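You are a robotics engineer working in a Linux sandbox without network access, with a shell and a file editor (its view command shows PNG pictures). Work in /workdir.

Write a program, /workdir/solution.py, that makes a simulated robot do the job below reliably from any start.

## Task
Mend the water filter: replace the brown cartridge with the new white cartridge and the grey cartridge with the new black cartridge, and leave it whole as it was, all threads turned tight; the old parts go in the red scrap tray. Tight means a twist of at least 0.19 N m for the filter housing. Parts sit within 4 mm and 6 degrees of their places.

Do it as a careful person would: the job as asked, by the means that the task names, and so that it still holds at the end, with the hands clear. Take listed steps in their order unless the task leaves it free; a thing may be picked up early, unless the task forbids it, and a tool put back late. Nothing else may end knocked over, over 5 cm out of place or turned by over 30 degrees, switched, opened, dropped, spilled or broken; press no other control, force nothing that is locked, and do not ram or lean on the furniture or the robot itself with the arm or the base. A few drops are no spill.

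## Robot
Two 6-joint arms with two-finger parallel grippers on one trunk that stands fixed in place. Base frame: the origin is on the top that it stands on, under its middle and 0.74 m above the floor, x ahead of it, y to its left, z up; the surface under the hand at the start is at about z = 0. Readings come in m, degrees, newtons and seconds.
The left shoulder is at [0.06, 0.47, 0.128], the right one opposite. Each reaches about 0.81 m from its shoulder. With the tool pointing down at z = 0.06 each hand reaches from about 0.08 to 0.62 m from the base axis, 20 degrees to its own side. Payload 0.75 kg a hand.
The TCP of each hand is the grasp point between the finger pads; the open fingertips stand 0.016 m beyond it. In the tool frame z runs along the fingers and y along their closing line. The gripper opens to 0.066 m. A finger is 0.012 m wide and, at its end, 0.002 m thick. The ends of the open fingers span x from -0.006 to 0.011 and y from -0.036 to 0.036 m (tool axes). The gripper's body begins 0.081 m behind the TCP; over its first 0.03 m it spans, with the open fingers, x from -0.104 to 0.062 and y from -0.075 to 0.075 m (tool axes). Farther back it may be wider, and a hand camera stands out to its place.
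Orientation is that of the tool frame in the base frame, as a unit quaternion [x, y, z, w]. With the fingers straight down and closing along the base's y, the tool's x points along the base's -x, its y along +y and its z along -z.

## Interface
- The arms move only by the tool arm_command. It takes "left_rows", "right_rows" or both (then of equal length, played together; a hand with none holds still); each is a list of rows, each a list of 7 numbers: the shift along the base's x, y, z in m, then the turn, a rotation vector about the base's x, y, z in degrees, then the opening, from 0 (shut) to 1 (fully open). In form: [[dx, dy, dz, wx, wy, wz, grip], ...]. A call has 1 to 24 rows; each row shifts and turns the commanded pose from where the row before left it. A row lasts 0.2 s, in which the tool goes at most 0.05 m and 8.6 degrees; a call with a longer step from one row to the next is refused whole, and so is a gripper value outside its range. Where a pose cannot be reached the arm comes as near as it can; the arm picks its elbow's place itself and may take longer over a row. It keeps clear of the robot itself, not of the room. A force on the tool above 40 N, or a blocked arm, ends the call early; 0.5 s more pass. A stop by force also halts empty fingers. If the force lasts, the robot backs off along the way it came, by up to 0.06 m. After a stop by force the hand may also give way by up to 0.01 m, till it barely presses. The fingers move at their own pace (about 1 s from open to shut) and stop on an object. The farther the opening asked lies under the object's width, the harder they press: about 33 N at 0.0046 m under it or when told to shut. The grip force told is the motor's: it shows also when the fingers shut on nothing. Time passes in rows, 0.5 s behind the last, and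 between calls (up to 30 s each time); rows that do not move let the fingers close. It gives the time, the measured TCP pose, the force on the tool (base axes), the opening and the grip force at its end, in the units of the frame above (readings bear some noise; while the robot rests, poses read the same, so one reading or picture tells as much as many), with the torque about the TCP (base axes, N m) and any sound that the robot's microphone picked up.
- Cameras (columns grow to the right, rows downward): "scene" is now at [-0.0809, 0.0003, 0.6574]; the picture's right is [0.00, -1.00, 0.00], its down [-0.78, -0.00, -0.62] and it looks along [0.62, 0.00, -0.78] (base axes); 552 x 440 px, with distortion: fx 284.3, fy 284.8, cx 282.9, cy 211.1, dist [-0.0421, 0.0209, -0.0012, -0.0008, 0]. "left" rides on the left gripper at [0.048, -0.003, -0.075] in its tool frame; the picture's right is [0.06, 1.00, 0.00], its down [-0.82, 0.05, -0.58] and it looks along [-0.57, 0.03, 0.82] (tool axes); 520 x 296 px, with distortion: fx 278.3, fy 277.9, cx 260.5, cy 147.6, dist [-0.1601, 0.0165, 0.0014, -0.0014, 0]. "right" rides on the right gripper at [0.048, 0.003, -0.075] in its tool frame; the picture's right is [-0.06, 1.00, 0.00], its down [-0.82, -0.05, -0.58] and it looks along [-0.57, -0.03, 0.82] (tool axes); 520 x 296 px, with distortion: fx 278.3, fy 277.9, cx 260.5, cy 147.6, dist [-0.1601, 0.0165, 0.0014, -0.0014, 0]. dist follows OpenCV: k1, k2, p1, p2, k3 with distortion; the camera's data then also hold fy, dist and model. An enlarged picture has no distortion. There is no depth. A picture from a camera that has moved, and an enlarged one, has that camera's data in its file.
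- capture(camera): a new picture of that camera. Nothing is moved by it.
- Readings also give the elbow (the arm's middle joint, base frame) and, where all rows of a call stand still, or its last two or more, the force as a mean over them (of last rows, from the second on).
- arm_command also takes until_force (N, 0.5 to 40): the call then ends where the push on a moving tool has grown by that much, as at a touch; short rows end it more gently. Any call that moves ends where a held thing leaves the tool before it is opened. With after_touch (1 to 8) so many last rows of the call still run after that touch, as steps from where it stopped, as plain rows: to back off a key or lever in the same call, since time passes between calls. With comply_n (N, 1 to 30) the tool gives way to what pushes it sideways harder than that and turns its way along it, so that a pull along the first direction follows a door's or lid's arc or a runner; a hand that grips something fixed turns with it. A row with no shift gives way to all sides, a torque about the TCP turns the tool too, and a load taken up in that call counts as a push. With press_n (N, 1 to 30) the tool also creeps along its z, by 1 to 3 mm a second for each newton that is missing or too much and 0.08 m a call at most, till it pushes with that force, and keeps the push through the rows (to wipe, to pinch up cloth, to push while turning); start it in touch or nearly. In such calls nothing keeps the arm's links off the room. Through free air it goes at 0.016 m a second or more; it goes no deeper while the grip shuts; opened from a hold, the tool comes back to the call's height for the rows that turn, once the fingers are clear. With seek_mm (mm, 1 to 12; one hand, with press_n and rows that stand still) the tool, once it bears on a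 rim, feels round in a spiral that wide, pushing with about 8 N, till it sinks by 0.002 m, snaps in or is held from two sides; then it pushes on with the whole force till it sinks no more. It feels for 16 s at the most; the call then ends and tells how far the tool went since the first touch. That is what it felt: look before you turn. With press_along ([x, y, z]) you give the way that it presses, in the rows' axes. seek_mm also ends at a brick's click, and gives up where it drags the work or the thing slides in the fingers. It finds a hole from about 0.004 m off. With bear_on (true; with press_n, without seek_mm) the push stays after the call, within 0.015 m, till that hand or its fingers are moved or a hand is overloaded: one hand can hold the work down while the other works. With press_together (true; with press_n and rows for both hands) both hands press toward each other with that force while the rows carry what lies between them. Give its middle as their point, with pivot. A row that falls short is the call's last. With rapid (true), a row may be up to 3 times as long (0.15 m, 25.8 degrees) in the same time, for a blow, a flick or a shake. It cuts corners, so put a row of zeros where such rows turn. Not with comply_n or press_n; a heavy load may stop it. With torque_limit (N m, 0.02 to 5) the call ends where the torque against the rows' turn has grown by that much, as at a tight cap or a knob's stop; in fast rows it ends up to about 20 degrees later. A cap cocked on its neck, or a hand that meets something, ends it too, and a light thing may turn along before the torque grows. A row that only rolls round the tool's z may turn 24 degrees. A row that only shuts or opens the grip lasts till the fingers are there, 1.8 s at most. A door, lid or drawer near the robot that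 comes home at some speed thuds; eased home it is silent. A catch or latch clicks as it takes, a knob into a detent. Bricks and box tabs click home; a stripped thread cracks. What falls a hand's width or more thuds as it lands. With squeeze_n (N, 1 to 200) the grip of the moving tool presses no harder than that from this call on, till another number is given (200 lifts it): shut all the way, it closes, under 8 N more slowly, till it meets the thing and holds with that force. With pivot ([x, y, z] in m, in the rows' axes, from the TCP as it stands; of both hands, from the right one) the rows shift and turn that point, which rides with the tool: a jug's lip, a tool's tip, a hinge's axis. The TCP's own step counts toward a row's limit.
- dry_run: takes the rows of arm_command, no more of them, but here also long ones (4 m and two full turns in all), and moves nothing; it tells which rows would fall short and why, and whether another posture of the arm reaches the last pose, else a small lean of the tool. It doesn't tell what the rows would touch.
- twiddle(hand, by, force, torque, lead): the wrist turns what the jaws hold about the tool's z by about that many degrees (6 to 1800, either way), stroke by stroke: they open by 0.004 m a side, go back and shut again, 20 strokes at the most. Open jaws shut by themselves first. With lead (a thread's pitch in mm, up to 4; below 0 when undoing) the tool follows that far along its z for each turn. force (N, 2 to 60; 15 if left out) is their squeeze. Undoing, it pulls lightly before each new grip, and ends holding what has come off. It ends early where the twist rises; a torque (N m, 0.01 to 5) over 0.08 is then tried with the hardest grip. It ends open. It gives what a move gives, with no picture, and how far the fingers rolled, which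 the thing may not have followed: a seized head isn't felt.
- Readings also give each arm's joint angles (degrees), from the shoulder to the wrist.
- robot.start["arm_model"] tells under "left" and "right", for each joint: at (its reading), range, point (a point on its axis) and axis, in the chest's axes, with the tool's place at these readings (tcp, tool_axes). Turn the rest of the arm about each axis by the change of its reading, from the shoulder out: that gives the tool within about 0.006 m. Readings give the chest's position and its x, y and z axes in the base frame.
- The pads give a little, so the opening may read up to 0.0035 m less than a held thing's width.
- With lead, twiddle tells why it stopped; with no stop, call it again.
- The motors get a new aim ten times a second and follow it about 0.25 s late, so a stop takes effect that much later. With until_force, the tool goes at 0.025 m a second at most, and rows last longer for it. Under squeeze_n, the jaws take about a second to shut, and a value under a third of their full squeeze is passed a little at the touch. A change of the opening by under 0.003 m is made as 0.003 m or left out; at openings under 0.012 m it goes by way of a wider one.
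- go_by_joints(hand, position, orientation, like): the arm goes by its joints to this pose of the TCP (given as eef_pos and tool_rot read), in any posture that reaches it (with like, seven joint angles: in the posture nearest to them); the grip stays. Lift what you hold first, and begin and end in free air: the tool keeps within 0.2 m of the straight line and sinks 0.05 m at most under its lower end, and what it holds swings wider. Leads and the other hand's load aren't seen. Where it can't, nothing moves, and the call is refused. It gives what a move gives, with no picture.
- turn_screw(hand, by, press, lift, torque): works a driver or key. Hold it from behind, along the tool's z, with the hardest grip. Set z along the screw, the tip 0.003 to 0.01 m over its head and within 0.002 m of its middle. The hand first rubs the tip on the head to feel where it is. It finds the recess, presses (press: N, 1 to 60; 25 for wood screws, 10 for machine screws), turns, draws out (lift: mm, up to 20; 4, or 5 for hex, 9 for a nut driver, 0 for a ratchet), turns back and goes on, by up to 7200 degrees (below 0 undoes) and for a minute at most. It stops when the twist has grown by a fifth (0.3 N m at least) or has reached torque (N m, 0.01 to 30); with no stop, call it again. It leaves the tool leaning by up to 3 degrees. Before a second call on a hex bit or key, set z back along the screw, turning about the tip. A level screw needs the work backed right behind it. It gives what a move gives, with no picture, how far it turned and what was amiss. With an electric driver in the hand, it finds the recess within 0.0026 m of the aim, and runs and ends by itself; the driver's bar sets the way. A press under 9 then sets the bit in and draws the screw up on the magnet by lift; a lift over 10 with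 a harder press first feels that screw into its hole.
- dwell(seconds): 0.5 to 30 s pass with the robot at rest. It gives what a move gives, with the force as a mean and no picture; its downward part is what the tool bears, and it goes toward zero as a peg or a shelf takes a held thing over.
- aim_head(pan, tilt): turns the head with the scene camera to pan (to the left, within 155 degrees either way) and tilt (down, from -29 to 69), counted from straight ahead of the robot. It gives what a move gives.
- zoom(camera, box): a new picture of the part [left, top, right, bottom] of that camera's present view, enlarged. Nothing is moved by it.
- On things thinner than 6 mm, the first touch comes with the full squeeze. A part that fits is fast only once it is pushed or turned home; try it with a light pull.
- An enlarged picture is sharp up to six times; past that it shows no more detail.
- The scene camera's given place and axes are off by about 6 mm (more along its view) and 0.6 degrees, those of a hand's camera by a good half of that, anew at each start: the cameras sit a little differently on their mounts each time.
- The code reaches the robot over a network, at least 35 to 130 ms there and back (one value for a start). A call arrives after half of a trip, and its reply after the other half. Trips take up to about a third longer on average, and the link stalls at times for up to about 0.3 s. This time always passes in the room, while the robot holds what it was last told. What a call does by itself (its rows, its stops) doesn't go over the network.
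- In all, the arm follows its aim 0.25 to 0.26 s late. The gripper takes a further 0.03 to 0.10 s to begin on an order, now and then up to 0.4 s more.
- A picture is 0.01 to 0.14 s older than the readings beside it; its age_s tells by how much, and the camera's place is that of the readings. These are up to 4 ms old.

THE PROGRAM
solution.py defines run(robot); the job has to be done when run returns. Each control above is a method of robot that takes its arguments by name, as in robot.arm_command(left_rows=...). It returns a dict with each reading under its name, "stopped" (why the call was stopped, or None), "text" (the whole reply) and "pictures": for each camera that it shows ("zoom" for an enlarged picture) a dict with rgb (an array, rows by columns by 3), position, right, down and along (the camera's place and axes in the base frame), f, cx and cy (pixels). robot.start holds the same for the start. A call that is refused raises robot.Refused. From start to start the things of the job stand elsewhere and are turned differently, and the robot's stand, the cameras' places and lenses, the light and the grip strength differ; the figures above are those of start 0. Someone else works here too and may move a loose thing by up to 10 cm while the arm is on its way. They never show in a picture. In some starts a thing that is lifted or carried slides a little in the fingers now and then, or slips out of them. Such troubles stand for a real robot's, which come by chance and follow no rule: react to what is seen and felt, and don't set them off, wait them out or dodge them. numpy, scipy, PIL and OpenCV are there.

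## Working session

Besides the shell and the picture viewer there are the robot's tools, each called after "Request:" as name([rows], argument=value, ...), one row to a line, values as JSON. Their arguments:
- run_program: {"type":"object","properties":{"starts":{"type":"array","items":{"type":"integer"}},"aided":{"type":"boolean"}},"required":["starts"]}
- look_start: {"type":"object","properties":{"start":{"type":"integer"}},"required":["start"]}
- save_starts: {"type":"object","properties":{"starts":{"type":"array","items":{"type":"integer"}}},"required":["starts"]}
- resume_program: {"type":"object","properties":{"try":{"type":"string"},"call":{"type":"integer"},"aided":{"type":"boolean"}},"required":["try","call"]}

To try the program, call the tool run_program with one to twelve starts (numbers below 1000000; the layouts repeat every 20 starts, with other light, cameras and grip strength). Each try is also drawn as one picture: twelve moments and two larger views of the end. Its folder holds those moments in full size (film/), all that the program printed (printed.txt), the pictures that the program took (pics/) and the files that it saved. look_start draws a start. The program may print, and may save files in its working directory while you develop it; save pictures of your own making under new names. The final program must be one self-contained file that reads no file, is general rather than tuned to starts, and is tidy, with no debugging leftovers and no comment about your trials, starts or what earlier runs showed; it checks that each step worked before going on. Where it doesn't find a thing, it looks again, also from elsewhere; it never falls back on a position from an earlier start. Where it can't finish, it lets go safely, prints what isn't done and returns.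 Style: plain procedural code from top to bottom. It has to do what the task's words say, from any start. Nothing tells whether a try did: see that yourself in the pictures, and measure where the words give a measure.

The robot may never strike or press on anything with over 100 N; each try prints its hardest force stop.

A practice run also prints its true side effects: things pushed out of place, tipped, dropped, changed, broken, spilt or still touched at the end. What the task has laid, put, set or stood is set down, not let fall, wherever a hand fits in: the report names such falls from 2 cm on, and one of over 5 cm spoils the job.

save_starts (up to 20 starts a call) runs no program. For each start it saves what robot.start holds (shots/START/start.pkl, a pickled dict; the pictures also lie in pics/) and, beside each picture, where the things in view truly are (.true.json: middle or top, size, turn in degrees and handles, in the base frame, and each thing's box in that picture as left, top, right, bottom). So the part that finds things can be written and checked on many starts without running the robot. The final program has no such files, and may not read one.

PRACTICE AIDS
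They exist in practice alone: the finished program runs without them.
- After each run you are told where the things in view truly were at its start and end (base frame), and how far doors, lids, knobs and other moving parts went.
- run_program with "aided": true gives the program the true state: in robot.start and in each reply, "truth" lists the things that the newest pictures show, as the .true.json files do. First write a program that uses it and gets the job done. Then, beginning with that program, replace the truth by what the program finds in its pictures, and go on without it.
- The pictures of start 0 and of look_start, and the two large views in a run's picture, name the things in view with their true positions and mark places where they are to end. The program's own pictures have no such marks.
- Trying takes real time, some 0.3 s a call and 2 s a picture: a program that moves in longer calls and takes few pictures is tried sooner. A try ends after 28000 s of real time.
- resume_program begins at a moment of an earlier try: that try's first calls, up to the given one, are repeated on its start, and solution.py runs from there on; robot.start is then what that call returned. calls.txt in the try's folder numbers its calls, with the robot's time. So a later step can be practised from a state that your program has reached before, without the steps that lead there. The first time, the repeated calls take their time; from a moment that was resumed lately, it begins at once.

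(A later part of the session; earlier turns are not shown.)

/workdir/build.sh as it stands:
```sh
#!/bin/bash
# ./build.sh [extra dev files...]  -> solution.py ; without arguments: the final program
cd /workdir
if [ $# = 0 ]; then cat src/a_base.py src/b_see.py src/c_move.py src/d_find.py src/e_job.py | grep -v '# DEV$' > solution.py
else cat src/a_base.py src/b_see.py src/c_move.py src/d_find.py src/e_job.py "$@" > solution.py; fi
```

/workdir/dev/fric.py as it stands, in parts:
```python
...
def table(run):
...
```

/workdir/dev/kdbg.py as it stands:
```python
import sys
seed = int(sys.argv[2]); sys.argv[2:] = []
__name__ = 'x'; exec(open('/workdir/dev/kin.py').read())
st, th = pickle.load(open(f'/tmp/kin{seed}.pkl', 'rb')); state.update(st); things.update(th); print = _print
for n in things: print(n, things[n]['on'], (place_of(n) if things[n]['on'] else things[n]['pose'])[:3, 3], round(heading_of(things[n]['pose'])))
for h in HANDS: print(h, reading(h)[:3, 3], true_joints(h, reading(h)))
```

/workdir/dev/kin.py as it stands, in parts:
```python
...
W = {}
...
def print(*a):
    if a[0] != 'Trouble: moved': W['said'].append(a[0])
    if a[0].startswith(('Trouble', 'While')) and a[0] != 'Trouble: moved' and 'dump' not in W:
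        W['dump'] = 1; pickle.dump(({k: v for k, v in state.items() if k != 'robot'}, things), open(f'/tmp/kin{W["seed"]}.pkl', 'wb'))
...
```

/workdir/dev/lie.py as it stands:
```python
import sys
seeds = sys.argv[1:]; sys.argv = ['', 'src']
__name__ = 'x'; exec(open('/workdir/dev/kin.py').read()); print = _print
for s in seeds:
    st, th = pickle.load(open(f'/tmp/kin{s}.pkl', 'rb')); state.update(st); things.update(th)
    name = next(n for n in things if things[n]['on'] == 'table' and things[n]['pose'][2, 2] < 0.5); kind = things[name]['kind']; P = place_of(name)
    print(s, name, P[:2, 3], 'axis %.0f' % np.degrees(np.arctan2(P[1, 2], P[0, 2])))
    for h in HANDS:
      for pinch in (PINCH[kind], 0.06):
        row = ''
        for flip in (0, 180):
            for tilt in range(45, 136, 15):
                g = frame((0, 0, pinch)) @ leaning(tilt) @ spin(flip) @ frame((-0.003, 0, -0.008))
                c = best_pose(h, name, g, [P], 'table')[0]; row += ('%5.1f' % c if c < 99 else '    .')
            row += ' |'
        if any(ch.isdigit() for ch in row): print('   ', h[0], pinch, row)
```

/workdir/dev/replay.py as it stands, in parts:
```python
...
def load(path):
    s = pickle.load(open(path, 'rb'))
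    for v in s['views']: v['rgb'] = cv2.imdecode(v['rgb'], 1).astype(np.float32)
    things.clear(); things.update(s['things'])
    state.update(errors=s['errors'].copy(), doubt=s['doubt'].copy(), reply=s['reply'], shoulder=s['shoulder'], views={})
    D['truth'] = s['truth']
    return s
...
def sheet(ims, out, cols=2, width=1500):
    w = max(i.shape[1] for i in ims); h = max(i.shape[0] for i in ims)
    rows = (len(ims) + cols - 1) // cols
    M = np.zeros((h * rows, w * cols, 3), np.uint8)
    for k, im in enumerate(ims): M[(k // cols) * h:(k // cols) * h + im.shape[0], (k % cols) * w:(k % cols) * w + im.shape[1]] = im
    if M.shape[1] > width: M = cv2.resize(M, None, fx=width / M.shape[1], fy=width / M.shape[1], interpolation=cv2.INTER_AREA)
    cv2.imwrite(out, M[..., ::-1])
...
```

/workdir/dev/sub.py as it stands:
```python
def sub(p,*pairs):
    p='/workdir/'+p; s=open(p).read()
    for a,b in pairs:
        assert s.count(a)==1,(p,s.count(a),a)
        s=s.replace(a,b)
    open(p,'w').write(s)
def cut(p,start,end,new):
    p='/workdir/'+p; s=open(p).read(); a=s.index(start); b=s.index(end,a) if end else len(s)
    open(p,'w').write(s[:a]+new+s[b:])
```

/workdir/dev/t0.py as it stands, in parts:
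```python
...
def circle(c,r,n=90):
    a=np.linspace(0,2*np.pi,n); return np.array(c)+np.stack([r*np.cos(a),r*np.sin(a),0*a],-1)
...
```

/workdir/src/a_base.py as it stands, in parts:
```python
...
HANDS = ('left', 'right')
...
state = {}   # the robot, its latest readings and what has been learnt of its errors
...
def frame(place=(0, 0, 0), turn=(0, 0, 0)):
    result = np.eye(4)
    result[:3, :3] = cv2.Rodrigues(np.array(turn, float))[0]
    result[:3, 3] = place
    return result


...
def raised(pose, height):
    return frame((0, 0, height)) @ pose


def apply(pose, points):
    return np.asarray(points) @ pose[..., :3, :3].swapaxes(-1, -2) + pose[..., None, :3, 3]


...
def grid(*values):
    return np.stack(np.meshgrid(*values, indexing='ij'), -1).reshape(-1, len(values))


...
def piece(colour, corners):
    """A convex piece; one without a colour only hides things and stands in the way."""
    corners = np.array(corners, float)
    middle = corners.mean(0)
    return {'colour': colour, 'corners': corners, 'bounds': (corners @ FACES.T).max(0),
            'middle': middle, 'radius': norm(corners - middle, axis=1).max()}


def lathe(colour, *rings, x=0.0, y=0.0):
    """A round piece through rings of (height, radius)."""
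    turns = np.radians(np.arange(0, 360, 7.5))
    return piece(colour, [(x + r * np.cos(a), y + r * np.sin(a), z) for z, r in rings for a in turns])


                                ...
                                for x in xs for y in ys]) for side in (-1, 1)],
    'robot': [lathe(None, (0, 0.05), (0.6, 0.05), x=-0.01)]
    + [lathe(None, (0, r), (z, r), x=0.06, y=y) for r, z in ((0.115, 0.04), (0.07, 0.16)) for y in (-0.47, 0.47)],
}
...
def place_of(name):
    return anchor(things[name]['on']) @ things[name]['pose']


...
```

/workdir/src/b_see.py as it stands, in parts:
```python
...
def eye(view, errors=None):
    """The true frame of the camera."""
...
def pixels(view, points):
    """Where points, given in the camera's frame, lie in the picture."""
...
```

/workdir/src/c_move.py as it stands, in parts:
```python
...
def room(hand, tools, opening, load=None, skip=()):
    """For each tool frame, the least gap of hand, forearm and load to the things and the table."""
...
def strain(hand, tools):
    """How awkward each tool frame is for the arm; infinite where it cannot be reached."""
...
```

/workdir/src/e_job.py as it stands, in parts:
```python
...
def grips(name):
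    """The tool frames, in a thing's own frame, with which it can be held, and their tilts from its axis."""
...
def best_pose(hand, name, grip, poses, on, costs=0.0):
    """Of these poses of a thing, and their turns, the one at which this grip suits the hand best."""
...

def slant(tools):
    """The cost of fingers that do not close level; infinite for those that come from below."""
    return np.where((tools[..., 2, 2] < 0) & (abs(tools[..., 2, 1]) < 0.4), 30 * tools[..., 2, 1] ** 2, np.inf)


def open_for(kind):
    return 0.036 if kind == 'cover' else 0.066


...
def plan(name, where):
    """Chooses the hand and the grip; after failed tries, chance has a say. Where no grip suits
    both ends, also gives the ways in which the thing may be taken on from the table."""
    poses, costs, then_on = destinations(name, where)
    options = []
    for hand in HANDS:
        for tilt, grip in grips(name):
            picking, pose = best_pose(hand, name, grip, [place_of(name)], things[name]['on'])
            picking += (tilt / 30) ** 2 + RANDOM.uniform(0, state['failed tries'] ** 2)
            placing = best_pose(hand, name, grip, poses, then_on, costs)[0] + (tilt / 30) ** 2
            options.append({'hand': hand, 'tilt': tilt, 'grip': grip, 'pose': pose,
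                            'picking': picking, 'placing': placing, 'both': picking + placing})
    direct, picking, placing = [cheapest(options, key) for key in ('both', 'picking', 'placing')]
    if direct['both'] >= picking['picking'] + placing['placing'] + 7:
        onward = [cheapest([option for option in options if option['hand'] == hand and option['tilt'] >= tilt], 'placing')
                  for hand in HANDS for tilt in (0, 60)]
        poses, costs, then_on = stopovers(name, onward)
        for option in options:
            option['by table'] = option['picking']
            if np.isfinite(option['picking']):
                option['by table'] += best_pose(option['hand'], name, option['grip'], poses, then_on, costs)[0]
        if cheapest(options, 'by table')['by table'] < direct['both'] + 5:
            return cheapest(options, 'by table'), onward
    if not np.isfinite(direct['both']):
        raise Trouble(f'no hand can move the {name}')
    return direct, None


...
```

```bash
cd /workdir && python3 -c "
import sys; sys.argv=['', 'src', '103']; exec(open('dev/kdbg.py').read())
name='white cartridge'
_s=stopovers
def stopovers(name,onward):
    r=_s(name,onward); print([(o['hand'],o['tilt'],round(o['placing'],1)) for o in onward], len(r[0]), np.isfinite(r[1]).sum(), (r[0][np.isfinite(r[1]),2,2]<.5).sum()); return r
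_c=cheapest
def cheapest(options,key):
    if key=='by table': print([(o['hand'],o['tilt'],round(o['picking'],1),round(o['by table'],1)) for o in options if o['picking']<99])
    return _c(options,key)
try: plan(name,'seat')
except Trouble as e: print(e)
" | tail -4 | sed 's/np.float64//g'
```

```text
right [ 0.28 -0.5   0.33] [ -7.784   0.459  -0.    109.842  -7.784   0.222]
[('left', np.int64(0), (0.0)), ('left', np.int64(60), (4.8)), ('right', np.int64(30), (3.7)), ('right', np.int64(60), (8.0))] 719 406 252
[('left', np.int64(90), (13.2), (inf)), ('left', np.int64(90), (11.3), (inf)), ('left', np.int64(105), (15.4), (inf)), ('left', np.int64(105), (16.6), (inf))]
no hand can move the white cartridge
```

```bash
cd /workdir && python3 -c "
import sys; sys.argv=['', 'src', '103']; exec(open('dev/kdbg.py').read())
name='white cartridge'
_s=stopovers
def stopovers(name,onward):
    r=_s(name,onward); W['r']=r; return r
try: plan(name,'seat')
except Trouble as e: print(e)
poses,costs,_=W['r']; lying=poses[:,2,2]<.5; print(np.sort(costs[lying])[:5], np.sort(costs[~lying])[:5])
for t,g in grips(name)[-8:]:
    print(t,[round(best_pose('left',name,g,poses[m],'table',costs[m])[0],1) for m in (lying,~lying,lying|~lying)])
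" | tail -10 | sed 's/np.float64//g'
```

```text
no hand can move the white cartridge
[7.18  8.359 8.774 8.855 9.306] [0.003 0.003 0.005 0.006 0.15 ]
60 [(9.5), (1.1), (1.1)]
60 [(9.5), (0.3), (0.3)]
75 [(9.4), (1.4), (1.4)]
75 [(9.2), (4.4), (4.4)]
90 [(9.1), (inf), (inf)]
90 [(9.9), (inf), (inf)]
105 [(9.6), (inf), (inf)]
105 [(9.7), (inf), (inf)]
```

```bash
cd /workdir && python3 - <<'E'
exec(open('/workdir/dev/sub.py').read())
cut('src/e_job.py','def slant','def open_for','''def slant(tools):
    """The cost of fingers that do not close level; infinite where the gripper's body meets the table."""
    lowest = apply(tools, [(-0.13, 0, -0.11), (0.065, 0, -0.11)])[..., 2].min(-1)
    return np.where((lowest > 0.01) & (abs(tools[..., 2, 1]) < 0.4), 30 * tools[..., 2, 1] ** 2, np.inf)


''')
E
cat > kin.sh <<'E'
#!/bin/bash
# ./kin.sh FIRST COUNT PMOVE PFALL
cd /workdir; rm -rf /tmp/ksrc; cp -r src /tmp/ksrc
python3 dev/kin.py /tmp/ksrc $1 $2 $3 $4 > /tmp/k0.txt & python3 dev/kin.py /tmp/ksrc $(($1+$2)) $2 $3 $4 > /tmp/k1.txt; wait
cat /tmp/k0.txt /tmp/k1.txt | sed 's/calls [0-9]* rows [0-9]*//; s/rt .*\] put/put/' | grep -v "OK  cpu [0-9]*  gap 0.0[1-9][0-9] put 1[0-3] $" | cut -c1-400; cat /tmp/k0.txt /tmp/k1.txt | wc -l
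E
chmod +x kin.sh; ./kin.sh 200 40 0.35 0.25
```

```text
Still running in the background as job /tmp/bash_jobs.1000/f7c23c40894f (pid 11434).
```

```bash
cat /tmp/bash_jobs.1000/f7c23c40894f/stdout
```

```text
203 FAIL cpu 27  gap 0.016 put 9 (['Trouble: no hand can move the cover', 'Not done: putting the cover on, checking on the brown cartri'], 5, ['moved black cartridge [0.44 0.3 ]', 'moved left housing [0.362 0.418]', 'fell right housing [ 0.444 -0.454]', 'moved cover [0.093 0.058]'])
207 FAIL cpu 32  gap 0.016 put 8 (['Trouble: no hand can move the left housing', 'Not done: screwing the left housing on, screwing the right h'], 5, ['moved white cartridge [0.01 0.09]', 'fell black cartridge [0.221 0.08 ]', 'fell left housing [0.125 0.266]'])
224 OK  cpu 26  gap 0.005 put 10 
225 FAIL cpu 29  gap 0.011 put 8 (['Trouble: no hand can move the right housing', 'Not done: screwing the right housing on, putting the cover o'], 5, ['fell black cartridge [0.376 0.326]', 'fell right housing [ 0.422 -0.307]'])
228 OK  cpu 26  gap 0.008 put 10 
231 FAIL cpu 30  gap 0.016 put 8 (['Trouble: no hand can move the right housing', 'Not done: screwing the right housing on, putting the cover o'], 5, ['fell white cartridge [0.368 0.211]', 'fell black cartridge [ 0.21  -0.058]', 'fell right housing [ 0.534 -0.25 ]'])
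233 OK  cpu 41  gap 0.005 put 13 
241 FAIL cpu 39  gap 0.016 put 8 (['Trouble: no hand can move the left housing', 'Not done: screwing the left housing on, screwing the right h'], 5, ['moved white cartridge [0.339 0.169]', 'fell black cartridge [0.197 0.124]', 'fell left housing [ 0.11  -0.253]'])
272 FAIL cpu 27  gap 0.023 put 4 (['Trouble: no hand can move the brown cartridge', 'Not done: scrapping the brown cartridge, fitting the white c'], 5, ['fell brown cartridge [0.131 0.121]'])
279 FAIL cpu 26  gap 0.016 put 7 (['Trouble: no hand can move the left housing', 'Not done: screwing the left housing on, screwing the right h'], 5, ['moved white cartridge [0.175 0.075]', 'moved black cartridge [0.339 0.286]', 'fell left housing [0.309 0.446]'])
80
```

```bash
cd /workdir && python3 -c "
import sys; sys.argv=['', 'src', '203']; exec(open('dev/kdbg.py').read())
name='cover'; P=place_of(name)
for h in HANDS:
  for t,g in grips(name)[::1]:
    T=(P@g)[None]; s=strain(h,T)[0]
    if s<99: print(h,t,round(s,1),room(h,np.concatenate([T,raised(T,0.05),T@frame((0,0,-0.065))]),0.036,skip=[name]))
" | grep -v "cartr\|hous"; python3 dev/lie.py 207 225 241 272 279 231
```

```text
filter filter [0.33 0.04 0.  ] 0
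cover table [0.093 0.058 0.   ] 30
tray table [ 0.27 -0.27  0.  ] 0
leaflet table [0.607 0.309 0.   ] 13
robot table [0. 0. 0.] 0
left [0.28 0.5  0.33] [  7.733   0.459  -0.    109.843   7.733   0.222]
right [ 0.28 -0.5   0.33] [ -7.784   0.459  -0.    109.842  -7.784   0.222]
left 0 1.4 [-0.008 -0.008 -0.008]
left 0 0.0 [-0.007 -0.007 -0.007]
left 5 1.4 [-0.007 -0.007 -0.006]
left 5 0.0 [-0.008 -0.008 -0.006]
left 10 1.5 [-0.007 -0.007 -0.007]
left 10 0.1 [-0.006 -0.006 -0.008]
left 15 1.5 [-0.007 -0.007 -0.008]
left 15 0.1 [-0.007 -0.007 -0.007]
left 20 1.5 [-0.006 -0.006 -0.007]
left 20 0.2 [-0.007 -0.007 -0.006]
left 25 1.5 [-0.008 -0.008 -0.007]
left 25 0.5 [-0.007 -0.007 -0.007]
left 30 1.5 [-0.007 -0.007 -0.007]
left 30 1.0 [-0.007 -0.007 -0.008]
left 35 1.5 [-0.008 -0.008 -0.007]
left 35 1.4 [-0.007 -0.007 -0.007]
left 40 1.5 [-0.007 -0.007 -0.004]
left 40 1.8 [-0.007 -0.007 -0.004]
left 45 1.7 [-0.007 -0.007  0.004]
left 45 2.0 [-0.008 -0.008  0.004]
right 0 0.2 [-0.008 -0.008 -0.008]
right 0 1.3 [-0.007 -0.007 -0.007]
right 5 0.1 [-0.007 -0.007 -0.006]
right 5 1.6 [-0.008 -0.008 -0.006]
right 10 0.1 [-0.007 -0.007 -0.007]
right 10 2.3 [-0.012 -0.012 -0.016]
right 15 0.1 [-0.007 -0.007 -0.008]
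right 15 3.3 [-0.019 -0.019 -0.025]
right 20 0.1 [-0.006 -0.006 -0.007]
right 25 0.2 [-0.008 -0.008 -0.007]
right 30 0.3 [-0.007 -0.007 -0.007]
right 35 0.5 [-0.008 -0.008 -0.007]
right 40 0.7 [-0.007 -0.007 -0.004]
right 45 1.0 [-0.007 -0.007  0.004]
right 50 1.1 [-0.007 -0.007  0.016]
207 left housing [0.125 0.266] axis 0
    l 0.06     .    .  2.4  0.3  0.4  0.7  1.0 |    .  3.7  1.2  1.0  0.7  0.4  1.2 |
225 right housing [ 0.422 -0.307] axis -27
    r 0.1305     .    .    .    .    .    .    . |    .    .    .    .    .    .  8.1 |
    r 0.06     .    .  2.7  0.1  0.2  0.4  0.8 |    .  4.4  1.2  1.5  2.2  4.8    . |
241 left housing [ 0.11  -0.253] axis 91
    r 0.1305     .    .    .    .    .  4.0    . |    .    .    .    .    .  4.2    . |
    r 0.06     .    .    .  6.2  0.3  1.9    . |    .    .  6.2  4.0  4.0  4.4    . |
272 brown cartridge [0.131 0.121] axis -111
279 left housing [0.309 0.446] axis 5
    l 0.1305     .    .    .    .    .  5.5    . |    .    .    .    .    .    .    . |
    l 0.06     .    .    .  5.6  0.2  1.9    . |    .    .  5.4  4.0  4.1  3.4    . |
231 right housing [ 0.534 -0.25 ] axis 140
    r 0.1305     .    .    .    .    .    .  7.4 |    .    .    .    .    .  3.5  1.1 |
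    r 0.06     .    .    .    .    .  1.0  1.6 |    .    .    .  0.6  0.3  0.4  1.1 |
```

```bash
cd /workdir && python3 - <<'E'
import sys; sys.argv=['']; __name__='x'
exec(open('dev/replay.py').read())
import glob
best=[]
for run in ('036_start71','036_start62','036_start64','034_start57'):
  for f in sorted(glob.glob(f'runs/{run}/fit*.pkl')):
    s=pickle.load(open(f,'rb'))
    v=s['views'][0]
    if v['camera']=='scene': continue
    state.update(errors=s['errors'],shoulder=s['shoulder'])
    p=apply(inv(eye(v)),[(0,0,0.05),(0,0,0.3)])
    if (p[:,2]>0.1).all() and (abs(p[:,0]/p[:,2])<0.8).all() and (abs(p[:,1]/p[:,2])<0.5).all(): best.append((f,eye(v)[:3,3].round(2)))
print(len(best),best[:12])
ims=[]
for f in ['runs/036_start71/fit293.pkl']+[b[0] for b in best[::max(1,len(best)//3)][:3]]:
    s=load(f); v=s['views'][0]; im=cv2.resize(v['rgb'].astype(np.uint8),None,fx=2,fy=2); im=np.clip(255*(im/255.)**0.55,0,255).astype(np.uint8)
    for z in np.arange(0,0.6,0.05):
        pts=apply(inv(eye(v)),[(x,y,z) for x in (-0.02,0.02) for y in (-0.02,0.02)])
        for u,w in pixels(v,pts)*2: cv2.circle(im,(int(u),int(w)),2,(255,0,255),-1)
    ims.append(im[-592:,:1040])
sheet(ims,'pics/z.png')
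E
```

```text
7 [('runs/036_start71/fit010.pkl', array([0.48, 0.29, 0.31])), ('runs/036_start71/fit037.pkl', array([0.48, 0.29, 0.31])), ('runs/036_start62/fit014.pkl', array([ 0.48, -0.36,  0.31])), ('runs/036_start62/fit041.pkl', array([ 0.49, -0.37,  0.31])), ('runs/036_start64/fit014.pkl', array([ 0.49, -0.37,  0.31])), ('runs/036_start64/fit041.pkl', array([ 0.49, -0.37,  0.31])), ('runs/034_start57/fit019.pkl', array([ 0.46, -0.38,  0.37]))]
```

View /workdir/pics/z.png

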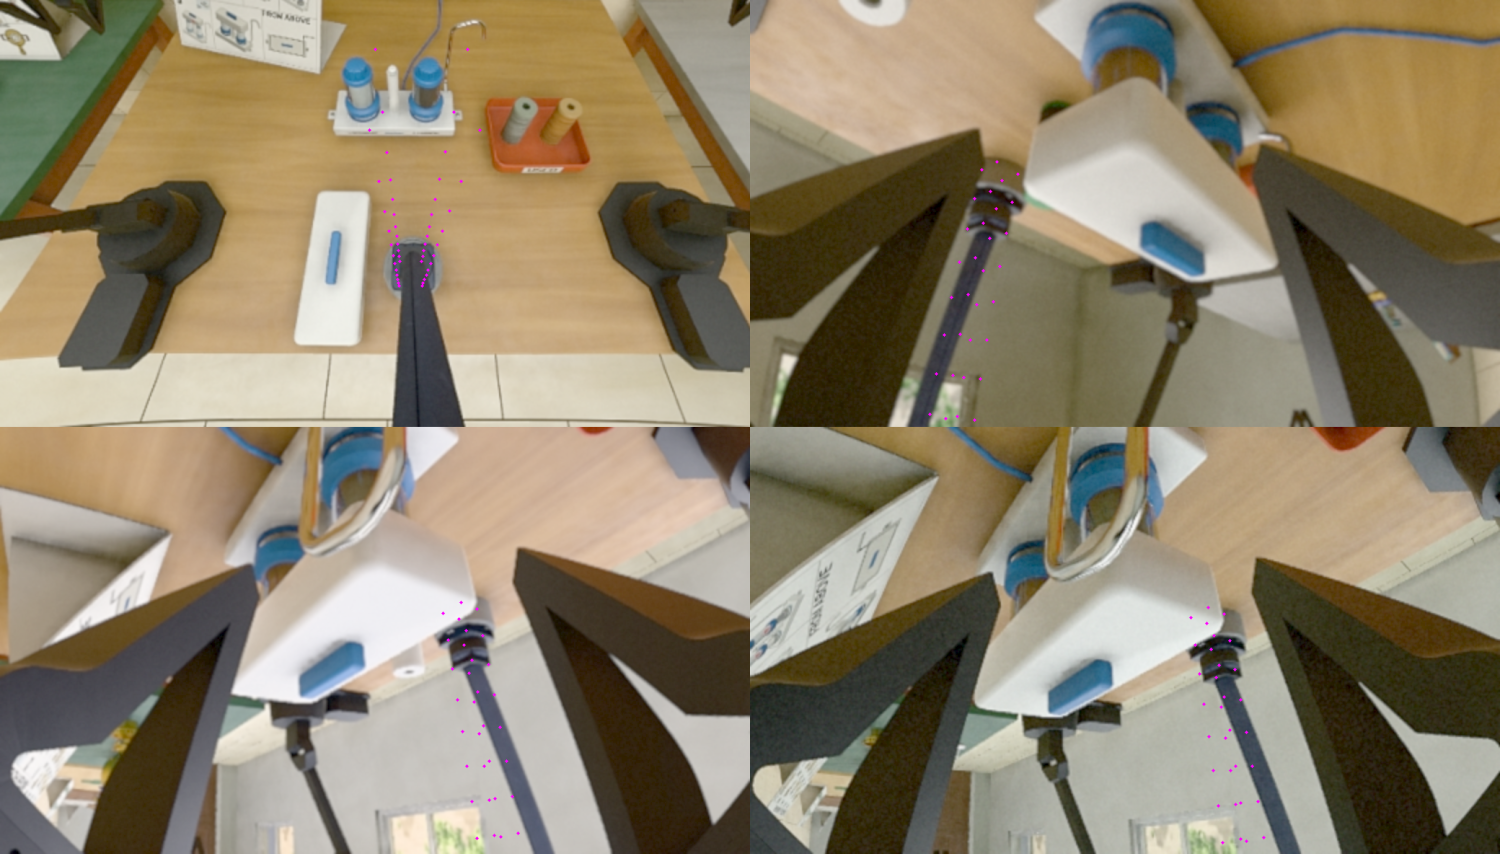

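```bash
cd /workdir && python3 - <<'E'
exec(open('/workdir/dev/sub.py').read())
sub('src/a_base.py',("""    'robot': [lathe(None, (0, 0.05), (0.6, 0.05), x=-0.01)]
""","""    'robot': [lathe(None, (0, 0.048), (0.135, 0.038)),
              piece(None, [(x + a, b, z) for x, z in ((-0.005, 0.1), (-0.08, 0.65)) for a, b in grid(*[(-0.025, 0.025)] * 2)])]
"""))
E
python3 - <<'E'
exec(open('/workdir/dev/sub.py').read())
sub('src/a_base.py',("""              piece(None, [(x + a, b, z) for x, z in ((-0.005, 0.1), (-0.08, 0.65)) for a, b in grid(*[(-0.025, 0.025)] * 2)])]
""","""              piece(None, [(x, y, z) for x, z in ((-0.03, 0.1), (0.02, 0.1), (-0.12, 0.65), (-0.05, 0.65))
                           for y in (-0.025, 0.025)])]
"""))
sub('src/e_job.py',("""        onward = [cheapest([option for option in options if option['hand'] == hand and option['tilt'] >= tilt], 'placing')
""","""        onward = [cheapest([one for one in options if one['hand'] == hand and one['tilt'] >= tilt], 'placing')
"""))
E
awk 'length>120 {print FILENAME":"FNR}' src/*.py; ./kin.sh 203 1 0.35 0.25; ./build.sh dev/tail.py; rm -rf snap/src037; cp -r src snap/src037
```

```text
2
```

Request:
run_program(starts=[71,72,73,74,75,76,77,79,80,81,82,83])

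```text
start 71: the program ran to its end; ended at 1320 s after 943 calls; force stops 0; side effects: none; picture: runs/037_start71/film.png
truly, at the start (base frame, m): white cartridge middle [0.278, 0.286, 0.06], turned -167.0 degrees; black cartridge middle [0.181, 0.05, 0.06], turned 163.0 degrees; filter housing middle [0.33, 0.11, 0.115], turned -90.0 degrees; filter housing middle [0.33, -0.03, 0.115], turned -90.0 degrees; white filter cover middle [0.33, 0.04, 0.176], turned -90.0 degrees; brown cartridge middle [0.33, 0.11, 0.096], turned -90.0 degrees; grey cartridge middle [0.33, -0.03, 0.096], turned -90.0 degrees; red scrap tray top [0.27, -0.27, 0.004], turned -90.0 degrees; red scrap tray middle [0.27, -0.27, 0.02], turned -90.0 degrees
truly, at the end (base frame, m): white cartridge middle [0.329, 0.11, 0.096], turned -180.0 degrees; black cartridge middle [0.33, -0.031, 0.096], turned 163.0 degrees; filter housing middle [0.33, 0.11, 0.115], turned 173.0 degrees; filter housing middle [0.33, -0.03, 0.115], turned 42.0 degrees; white filter cover middle [0.329, 0.04, 0.176], turned -89.0 degrees; brown cartridge middle [0.274, -0.312, 0.064], turned -105.0 degrees; grey cartridge middle [0.273, -0.222, 0.064], turned -78.0 degrees; red scrap tray top [0.27, -0.27, 0.004], turned -90.0 degrees; red scrap tray middle [0.27, -0.27, 0.02], turned -90.0 degrees; leaflet middle [0.603, 0.418, 0.133], turned -104.0 degrees
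Trouble: stopped in row 6 (left hand): the held thing left the tool; the commanded pose is now the measured one
The filter is mended.
calls 943 clock 1317.0 cpu 191

start 72: the program ran to its end; ended at 1418 s after 950 calls; force stops 0; side effects: none; picture: runs/037_start72/film.png
truly, at the start (base frame, m): white cartridge middle [0.387, 0.315, 0.06], turned -67.0 degrees; black cartridge middle [0.203, 0.133, 0.06], turned 126.0 degrees; filter housing middle [0.38, 0.11, 0.115], turned -90.0 degrees; filter housing middle [0.38, -0.03, 0.115], turned -90.0 degrees; white filter cover middle [0.38, 0.04, 0.176], turned -90.0 degrees; brown cartridge middle [0.38, 0.11, 0.096], turned -90.0 degrees; grey cartridge middle [0.38, -0.03, 0.096], turned -90.0 degrees; red scrap tray top [0.32, -0.27, 0.004], turned -90.0 degrees; red scrap tray middle [0.32, -0.27, 0.02], turned -90.0 degrees; leaflet middle [0.596, 0.281, 0.133], turned -100.0 degrees
truly, at the end (base frame, m): white cartridge middle [0.38, 0.11, 0.096], turned -96.0 degrees; black cartridge middle [0.38, -0.029, 0.096], turned 92.0 degrees; filter housing middle [0.38, 0.11, 0.115], turned -80.0 degrees; filter housing middle [0.38, -0.03, 0.115], turned -54.0 degrees; white filter cover middle [0.38, 0.04, 0.176], turned -90.0 degrees; brown cartridge middle [0.321, -0.315, 0.064], turned -155.0 degrees; grey cartridge middle [0.323, -0.224, 0.064], turned -77.0 degrees; red scrap tray top [0.32, -0.27, 0.004], turned -90.0 degrees; red scrap tray middle [0.32, -0.27, 0.02], turned -90.0 degrees; leaflet middle [0.596, 0.281, 0.133], turned -100.0 degrees
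The filter is mended.
calls 950 clock 1414.2 cpu 194

start 73: the program ran to its end; ended at 1273 s after 881 calls; force stops 0; side effects: none; picture: runs/037_start73/film.png
truly, at the start (base frame, m): white cartridge middle [0.405, 0.194, 0.06], turned -79.0 degrees; black cartridge middle [0.48, 0.046, 0.06], turned 14.0 degrees; filter housing middle [0.33, -0.04, 0.115], turned -90.0 degrees; filter housing middle [0.33, -0.18, 0.115], turned -90.0 degrees; white filter cover middle [0.33, -0.11, 0.176], turned -90.0 degrees; brown cartridge middle [0.33, -0.04, 0.096], turned -90.0 degrees; grey cartridge middle [0.33, -0.18, 0.096], turned -90.0 degrees; red scrap tray top [0.27, -0.42, 0.004], turned -90.0 degrees; red scrap tray middle [0.27, -0.42, 0.02], turned -90.0 degrees
truly, at the end (base frame, m): white cartridge middle [0.329, -0.039, 0.096], turned -107.0 degrees; black cartridge middle [0.329, -0.18, 0.096], turned -6.0 degrees; filter housing middle [0.33, -0.04, 0.115], turned -46.0 degrees; filter housing middle [0.33, -0.18, 0.115], turned -92.0 degrees; white filter cover middle [0.33, -0.11, 0.176], turned -90.0 degrees; brown cartridge middle [0.273, -0.467, 0.064], turned -148.0 degrees; grey cartridge middle [0.272, -0.377, 0.064], turned -150.0 degrees; red scrap tray top [0.27, -0.42, 0.004], turned -90.0 degrees; red scrap tray middle [0.27, -0.42, 0.02], turned -90.0 degrees
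Trouble: the left housing is not where it was
The filter is mended.
calls 881 clock 1269.8 cpu 181

start 74: the program ran to its end; ended at 1353 s after 915 calls; force stops 0; side effects: none; picture: runs/037_start74/film.png
truly, at the start (base frame, m): white cartridge middle [0.118, 0.106, 0.06], turned 173.0 degrees; black cartridge middle [0.232, 0.189, 0.06], turned -108.0 degrees; filter housing middle [0.33, 0.06, 0.115], turned -90.0 degrees; filter housing middle [0.33, -0.08, 0.115], turned -90.0 degrees; white filter cover middle [0.33, -0.01, 0.176], turned -90.0 degrees; brown cartridge middle [0.33, 0.06, 0.096], turned -90.0 degrees; grey cartridge middle [0.33, -0.08, 0.096], turned -90.0 degrees; red scrap tray top [0.27, -0.32, 0.004], turned -90.0 degrees; red scrap tray middle [0.27, -0.32, 0.02], turned -90.0 degrees
truly, at the end (base frame, m): white cartridge middle [0.329, 0.06, 0.096], turned -168.0 degrees; black cartridge middle [0.329, -0.08, 0.096], turned -90.0 degrees; filter housing middle [0.33, 0.06, 0.115], turned -136.0 degrees; filter housing middle [0.33, -0.08, 0.115], turned -83.0 degrees; white filter cover middle [0.33, -0.01, 0.176], turned -90.0 degrees; brown cartridge middle [0.274, -0.364, 0.064], turned -142.0 degrees; grey cartridge middle [0.272, -0.275, 0.064], turned -150.0 degrees; red scrap tray top [0.27, -0.32, 0.004], turned -90.0 degrees; red scrap tray middle [0.27, -0.32, 0.02], turned -90.0 degrees; leaflet middle [0.553, 0.388, 0.133], turned -93.0 degrees
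Trouble: the left housing is not where it was
The filter is mended.
calls 915 clock 1349.2 cpu 186

start 75: the program ran to its end; ended at 1376 s after 948 calls; force stops 0; side effects: none; picture: runs/037_start75/film.png
truly, at the start (base frame, m): white cartridge middle [0.178, 0.096, 0.06], turned -138.0 degrees; black cartridge middle [0.287, 0.343, 0.06], turned -1.0 degrees; filter housing middle [0.38, 0.06, 0.115], turned -90.0 degrees; filter housing middle [0.38, -0.08, 0.115], turned -90.0 degrees; white filter cover middle [0.38, -0.01, 0.176], turned -90.0 degrees; brown cartridge middle [0.38, 0.06, 0.096], turned -90.0 degrees; grey cartridge middle [0.38, -0.08, 0.096], turned -90.0 degrees; red scrap tray top [0.32, -0.32, 0.004], turned -90.0 degrees; red scrap tray middle [0.32, -0.32, 0.02], turned -90.0 degrees
truly, at the end (base frame, m): white cartridge middle [0.379, 0.06, 0.096], turned -107.0 degrees; black cartridge middle [0.38, -0.081, 0.096], turned -15.0 degrees; filter housing middle [0.38, 0.06, 0.115], turned -149.0 degrees; filter housing middle [0.38, -0.08, 0.115], turned 0.0 degrees; white filter cover middle [0.38, -0.01, 0.176], turned -91.0 degrees; brown cartridge middle [0.323, -0.366, 0.064], turned -180.0 degrees; grey cartridge middle [0.322, -0.275, 0.064], turned -150.0 degrees; red scrap tray top [0.32, -0.32, 0.004], turned -90.0 degrees; red scrap tray middle [0.32, -0.32, 0.02], turned -90.0 degrees
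The filter is mended.
calls 948 clock 1372.9 cpu 184

start 76: the program ran to its end; ended at 1341 s after 912 calls; force stops 0; side effects: none; picture: runs/037_start76/film.png
truly, at the start (base frame, m): white cartridge middle [0.317, 0.326, 0.06], turned -136.0 degrees; black cartridge middle [0.431, 0.203, 0.06], turned -24.0 degrees; filter housing middle [0.33, 0.11, 0.115], turned -90.0 degrees; filter housing middle [0.33, -0.03, 0.115], turned -90.0 degrees; white filter cover middle [0.33, 0.04, 0.176], turned -90.0 degrees; brown cartridge middle [0.33, 0.11, 0.096], turned -90.0 degrees; grey cartridge middle [0.33, -0.03, 0.096], turned -90.0 degrees; red scrap tray top [0.27, -0.27, 0.004], turned -90.0 degrees; red scrap tray middle [0.27, -0.27, 0.02], turned -90.0 degrees
truly, at the end (base frame, m): white cartridge middle [0.329, 0.11, 0.096], turned -164.0 degrees; black cartridge middle [0.329, -0.029, 0.096], turned -61.0 degrees; filter housing middle [0.33, 0.11, 0.115], turned -69.0 degrees; filter housing middle [0.33, -0.03, 0.115], turned -80.0 degrees; white filter cover middle [0.33, 0.04, 0.176], turned -90.0 degrees; brown cartridge middle [0.273, -0.313, 0.064], turned -163.0 degrees; grey cartridge middle [0.271, -0.223, 0.064], turned -76.0 degrees; red scrap tray top [0.27, -0.27, 0.004], turned -90.0 degrees; red scrap tray middle [0.27, -0.27, 0.02], turned -90.0 degrees
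The filter is mended.
calls 912 clock 1338.0 cpu 169

start 77: the program ran to its end; ended at 1738 s after 1175 calls; force stops 0; side effects: none; picture: runs/037_start77/film.png
truly, at the start (base frame, m): white cartridge middle [0.128, 0.043, 0.06], turned 37.0 degrees; black cartridge middle [0.423, 0.144, 0.06], turned 30.0 degrees; filter housing middle [0.38, -0.04, 0.115], turned -90.0 degrees; filter housing middle [0.38, -0.18, 0.115], turned -90.0 degrees; white filter cover middle [0.38, -0.11, 0.176], turned -90.0 degrees; brown cartridge middle [0.38, -0.04, 0.096], turned -90.0 degrees; grey cartridge middle [0.38, -0.18, 0.096], turned -90.0 degrees; red scrap tray top [0.32, -0.42, 0.004], turned -90.0 degrees; red scrap tray middle [0.32, -0.42, 0.02], turned -90.0 degrees
truly, at the end (base frame, m): white cartridge middle [0.379, -0.04, 0.096], turned 148.0 degrees; black cartridge middle [0.379, -0.181, 0.096], turned -122.0 degrees; filter housing middle [0.38, -0.04, 0.115], turned -13.0 degrees; filter housing middle [0.38, -0.18, 0.115], turned -74.0 degrees; white filter cover middle [0.379, -0.11, 0.176], turned -91.0 degrees; brown cartridge middle [0.319, -0.465, 0.064], turned -163.0 degrees; grey cartridge middle [0.321, -0.377, 0.064], turned -149.0 degrees; red scrap tray top [0.32, -0.42, 0.004], turned -90.0 degrees; red scrap tray middle [0.32, -0.42, 0.02], turned -90.0 degrees
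Trouble: the right hand does not make out the filter
Trouble: stopped in row 1 (right hand): the held thing left the tool; the commanded pose is now the measured one
The filter is mended.
calls 1175 clock 1735.0 cpu 268

start 79: the program ran to its end; ended at 1342 s after 931 calls; force stops 0; side effects: none; picture: runs/037_start79/film.png
truly, at the start (base frame, m): white cartridge middle [0.142, 0.119, 0.06], turned -34.0 degrees; black cartridge middle [0.314, 0.225, 0.06], turned 103.0 degrees; filter housing middle [0.33, 0.06, 0.115], turned -90.0 degrees; filter housing middle [0.33, -0.08, 0.115], turned -90.0 degrees; white filter cover middle [0.33, -0.01, 0.176], turned -90.0 degrees; brown cartridge middle [0.33, 0.06, 0.096], turned -90.0 degrees; grey cartridge middle [0.33, -0.08, 0.096], turned -90.0 degrees; red scrap tray top [0.27, -0.32, 0.004], turned -90.0 degrees; red scrap tray middle [0.27, -0.32, 0.02], turned -90.0 degrees; leaflet middle [0.568, 0.214, 0.133], turned -77.0 degrees
truly, at the end (base frame, m): white cartridge middle [0.329, 0.06, 0.096], turned -21.0 degrees; black cartridge middle [0.329, -0.079, 0.096], turned 33.0 degrees; filter housing middle [0.33, 0.06, 0.115], turned -55.0 degrees; filter housing middle [0.33, -0.08, 0.115], turned -14.0 degrees; white filter cover middle [0.329, -0.01, 0.176], turned -91.0 degrees; brown cartridge middle [0.275, -0.364, 0.064], turned -138.0 degrees; grey cartridge middle [0.273, -0.275, 0.064], turned -149.0 degrees; red scrap tray top [0.27, -0.32, 0.004], turned -90.0 degrees; red scrap tray middle [0.27, -0.32, 0.02], turned -90.0 degrees
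The filter is mended.
calls 931 clock 1338.2 cpu 170

start 80: the program ran to its end; ended at 1316 s after 937 calls; force stops 0; side effects: none; picture: runs/037_start80/film.png
truly, at the start (base frame, m): white cartridge middle [0.144, 0.128, 0.06], turned 6.0 degrees; black cartridge middle [0.356, 0.31, 0.06], turned 30.0 degrees; filter housing middle [0.33, 0.16, 0.115], turned -90.0 degrees; filter housing middle [0.33, 0.02, 0.115], turned -90.0 degrees; white filter cover middle [0.33, 0.09, 0.176], turned -90.0 degrees; brown cartridge middle [0.33, 0.16, 0.096], turned -90.0 degrees; grey cartridge middle [0.33, 0.02, 0.096], turned -90.0 degrees; red scrap tray top [0.27, -0.22, 0.004], turned -90.0 degrees; leaflet middle [0.569, 0.396, 0.133], turned -100.0 degrees; red scrap tray middle [0.27, -0.22, 0.02], turned -90.0 degrees
truly, at the end (base frame, m): white cartridge middle [0.329, 0.16, 0.096], turned 20.0 degrees; black cartridge middle [0.329, 0.02, 0.096], turned 5.0 degrees; filter housing middle [0.33, 0.16, 0.115], turned -86.0 degrees; filter housing middle [0.33, 0.02, 0.115], turned -75.0 degrees; white filter cover middle [0.33, 0.09, 0.176], turned -89.0 degrees; brown cartridge middle [0.242, -0.172, 0.064], turned -75.0 degrees; grey cartridge middle [0.274, -0.267, 0.064], turned -125.0 degrees; red scrap tray top [0.27, -0.22, 0.004], turned -90.0 degrees; leaflet middle [0.569, 0.396, 0.133], turned -100.0 degrees; red scrap tray middle [0.27, -0.22, 0.02], turned -90.0 degrees
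The filter is mended.
calls 937 clock 1312.4 cpu 173

start 81: the program ran to its end; ended at 1419 s after 964 calls; force stops 0; side effects: none; picture: runs/037_start81/film.png
truly, at the start (base frame, m): white cartridge middle [0.392, 0.1, 0.06], turned 75.0 degrees; black cartridge middle [0.238, 0.075, 0.06], turned 151.0 degrees; filter housing middle [0.38, -0.04, 0.115], turned -90.0 degrees; filter housing middle [0.38, -0.18, 0.115], turned -90.0 degrees; white filter cover middle [0.38, -0.11, 0.176], turned -90.0 degrees; brown cartridge middle [0.38, -0.04, 0.096], turned -90.0 degrees; grey cartridge middle [0.38, -0.18, 0.096], turned -90.0 degrees; red scrap tray top [0.32, -0.42, 0.004], turned -90.0 degrees; red scrap tray middle [0.32, -0.42, 0.02], turned -90.0 degrees
truly, at the end (base frame, m): white cartridge middle [0.38, -0.04, 0.096], turned 80.0 degrees; black cartridge middle [0.379, -0.18, 0.096], turned 120.0 degrees; filter housing middle [0.38, -0.04, 0.115], turned -78.0 degrees; filter housing middle [0.38, -0.18, 0.115], turned -56.0 degrees; white filter cover middle [0.38, -0.11, 0.176], turned -91.0 degrees; brown cartridge middle [0.323, -0.464, 0.064], turned -165.0 degrees; grey cartridge middle [0.324, -0.375, 0.064], turned -150.0 degrees; red scrap tray top [0.32, -0.42, 0.004], turned -90.0 degrees; red scrap tray middle [0.32, -0.42, 0.02], turned -90.0 degrees
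The filter is mended.
calls 964 clock 1415.5 cpu 176

start 82: the program ran to its end; ended at 1364 s after 946 calls; force stops 0; side effects: none; picture: runs/037_start82/film.png
truly, at the start (base frame, m): white cartridge middle [0.114, 0.023, 0.06], turned 35.0 degrees; black cartridge middle [0.216, -0.071, 0.06], turned 1.0 degrees; filter housing middle [0.33, -0.04, 0.115], turned -90.0 degrees; filter housing middle [0.33, -0.18, 0.115], turned -90.0 degrees; white filter cover middle [0.33, -0.11, 0.176], turned -90.0 degrees; brown cartridge middle [0.33, -0.04, 0.096], turned -90.0 degrees; grey cartridge middle [0.33, -0.18, 0.096], turned -90.0 degrees; red scrap tray top [0.27, -0.42, 0.004], turned -90.0 degrees; red scrap tray middle [0.27, -0.42, 0.02], turned -90.0 degrees; leaflet middle [0.539, 0.241, 0.133], turned -89.0 degrees
truly, at the end (base frame, m): white cartridge middle [0.329, -0.041, 0.096], turned 6.0 degrees; black cartridge middle [0.329, -0.18, 0.096], turned 62.0 degrees; filter housing middle [0.33, -0.04, 0.115], turned -105.0 degrees; filter housing middle [0.33, -0.18, 0.115], turned -46.0 degrees; white filter cover middle [0.33, -0.11, 0.176], turned -90.0 degrees; brown cartridge middle [0.269, -0.464, 0.064], turned -147.0 degrees; grey cartridge middle [0.272, -0.375, 0.064], turned -151.0 degrees; red scrap tray top [0.27, -0.42, 0.004], turned -90.0 degrees; red scrap tray middle [0.27, -0.42, 0.02], turned -90.0 degrees
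Trouble: stopped in row 8 (left hand): the held thing left the tool; the commanded pose is now the measured one
The filter is mended.
calls 946 clock 1360.3 cpu 196

start 83: the program ran to its end; ended at 1371 s after 983 calls; force stops 1, the hardest at 40 N; side effects: none; picture: runs/037_start83/film.png
truly, at the start (base frame, m): white cartridge middle [0.266, 0.282, 0.06], turned 170.0 degrees; black cartridge middle [0.388, 0.268, 0.06], turned 130.0 degrees; filter housing middle [0.33, 0.11, 0.115], turned -90.0 degrees; filter housing middle [0.33, -0.03, 0.115], turned -90.0 degrees; white filter cover middle [0.33, 0.04, 0.176], turned -90.0 degrees; brown cartridge middle [0.33, 0.11, 0.096], turned -90.0 degrees; grey cartridge middle [0.33, -0.03, 0.096], turned -90.0 degrees; red scrap tray top [0.27, -0.27, 0.004], turned -90.0 degrees; red scrap tray middle [0.27, -0.27, 0.02], turned -90.0 degrees; leaflet middle [0.607, 0.309, 0.133], turned -77.0 degrees
truly, at the end (base frame, m): white cartridge middle [0.329, 0.11, 0.096], turned 145.0 degrees; black cartridge middle [0.33, -0.03, 0.096], turned 71.0 degrees; filter housing middle [0.33, 0.11, 0.115], turned -61.0 degrees; filter housing middle [0.33, -0.03, 0.115], turned -50.0 degrees; white filter cover middle [0.33, 0.04, 0.176], turned -89.0 degrees; brown cartridge middle [0.273, -0.313, 0.064], turned -103.0 degrees; grey cartridge middle [0.273, -0.225, 0.064], turned -149.0 degrees; red scrap tray top [0.27, -0.27, 0.004], turned -90.0 degrees; red scrap tray middle [0.27, -0.27, 0.02], turned -90.0 degrees
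Trouble: stopped in row 23 (right hand): the force on the tool passed its limit at 40 N (the readings are from after the stop); the commanded pose is now the measured one
The filter is mended.
calls 983 clock 1367.3 cpu 177
```

```bash
cd /workdir && wc -l src/*.py && grep -n "passed its limit" runs/037_start83/log.txt | head; cat lg.sh tr.sh build.sh
```

```text
  272 src/a_base.py
  286 src/b_see.py
  285 src/c_move.py
  198 src/d_find.py
  677 src/e_job.py
 1718 total
561:      #282 arm_c r t=432.6 n=24 d [0.5 1.  1.6] [ -2.7 -22.9 188.6] p [ 0.3224 -0.0187  0.1899] F [7.9, 14.0, 13.8] T [0.07, -0.16, 0.03] o 0.0381  stopped in row 23 (right hand): the force on the tool passed its limit at 40 N (the readings are from after the stop); the commanded pose is now the measured one ['stops so far: 1, the hardest at 40 N', 'stopped in row 23 (right hand): the force on the tool passed its limit at 40 N (the readings are from after the stop); the commanded pose is now the measured one']
562:    ! stroke TROUBLE stopped in row 23 (right hand): the force on the tool passed its limit at 40 N (the readings are from after the stop); the commanded pose is now the measured one
563:  ! unscrew TROUBLE stopped in row 23 (right hand): the force on the tool passed its limit at 40 N (the readings are from after the stop); the commanded pose is now the measured one
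564:! bring TROUBLE stopped in row 23 (right hand): the force on the tool passed its limit at 40 N (the readings are from after the stop); the commanded pose is now the measured one
#!/bin/bash
# ./lg.sh RUN FROM TO  -> compact log lines
sed -n "$2,$3p" runs/$1/log.txt | sed 's/  */ /g; s/arm_c //; s/\[ /[/g; s/ \]/]/g; s/cpu [0-9.]*//' | cut -c1-${W:-190}
#!/bin/bash
# ./tr.sh RUN PATTERN BEFORE [nth]
grep -n "$2" runs/$1/log.txt | sed -n "${4:-1}p" | cut -d: -f1 | { read n; sed -n "$((n-$3)),$((n+${A:-0}))p" runs/$1/log.txt; } | sed 's/  */ /g; s/arm_c //; s/\[ /[/g; s/ \]/]/g; s/cpu [0-9.]*//; s/tyaw=.*//' | cut -c1-${W:-170}
#!/bin/bash
# ./build.sh [extra dev files...]  -> solution.py ; without arguments: the final program
cd /workdir
if [ $# = 0 ]; then cat src/a_base.py src/b_see.py src/c_move.py src/d_find.py src/e_job.py | grep -v '# DEV$' > solution.py
else cat src/a_base.py src/b_see.py src/c_move.py src/d_find.py src/e_job.py "$@" > solution.py; fi
```

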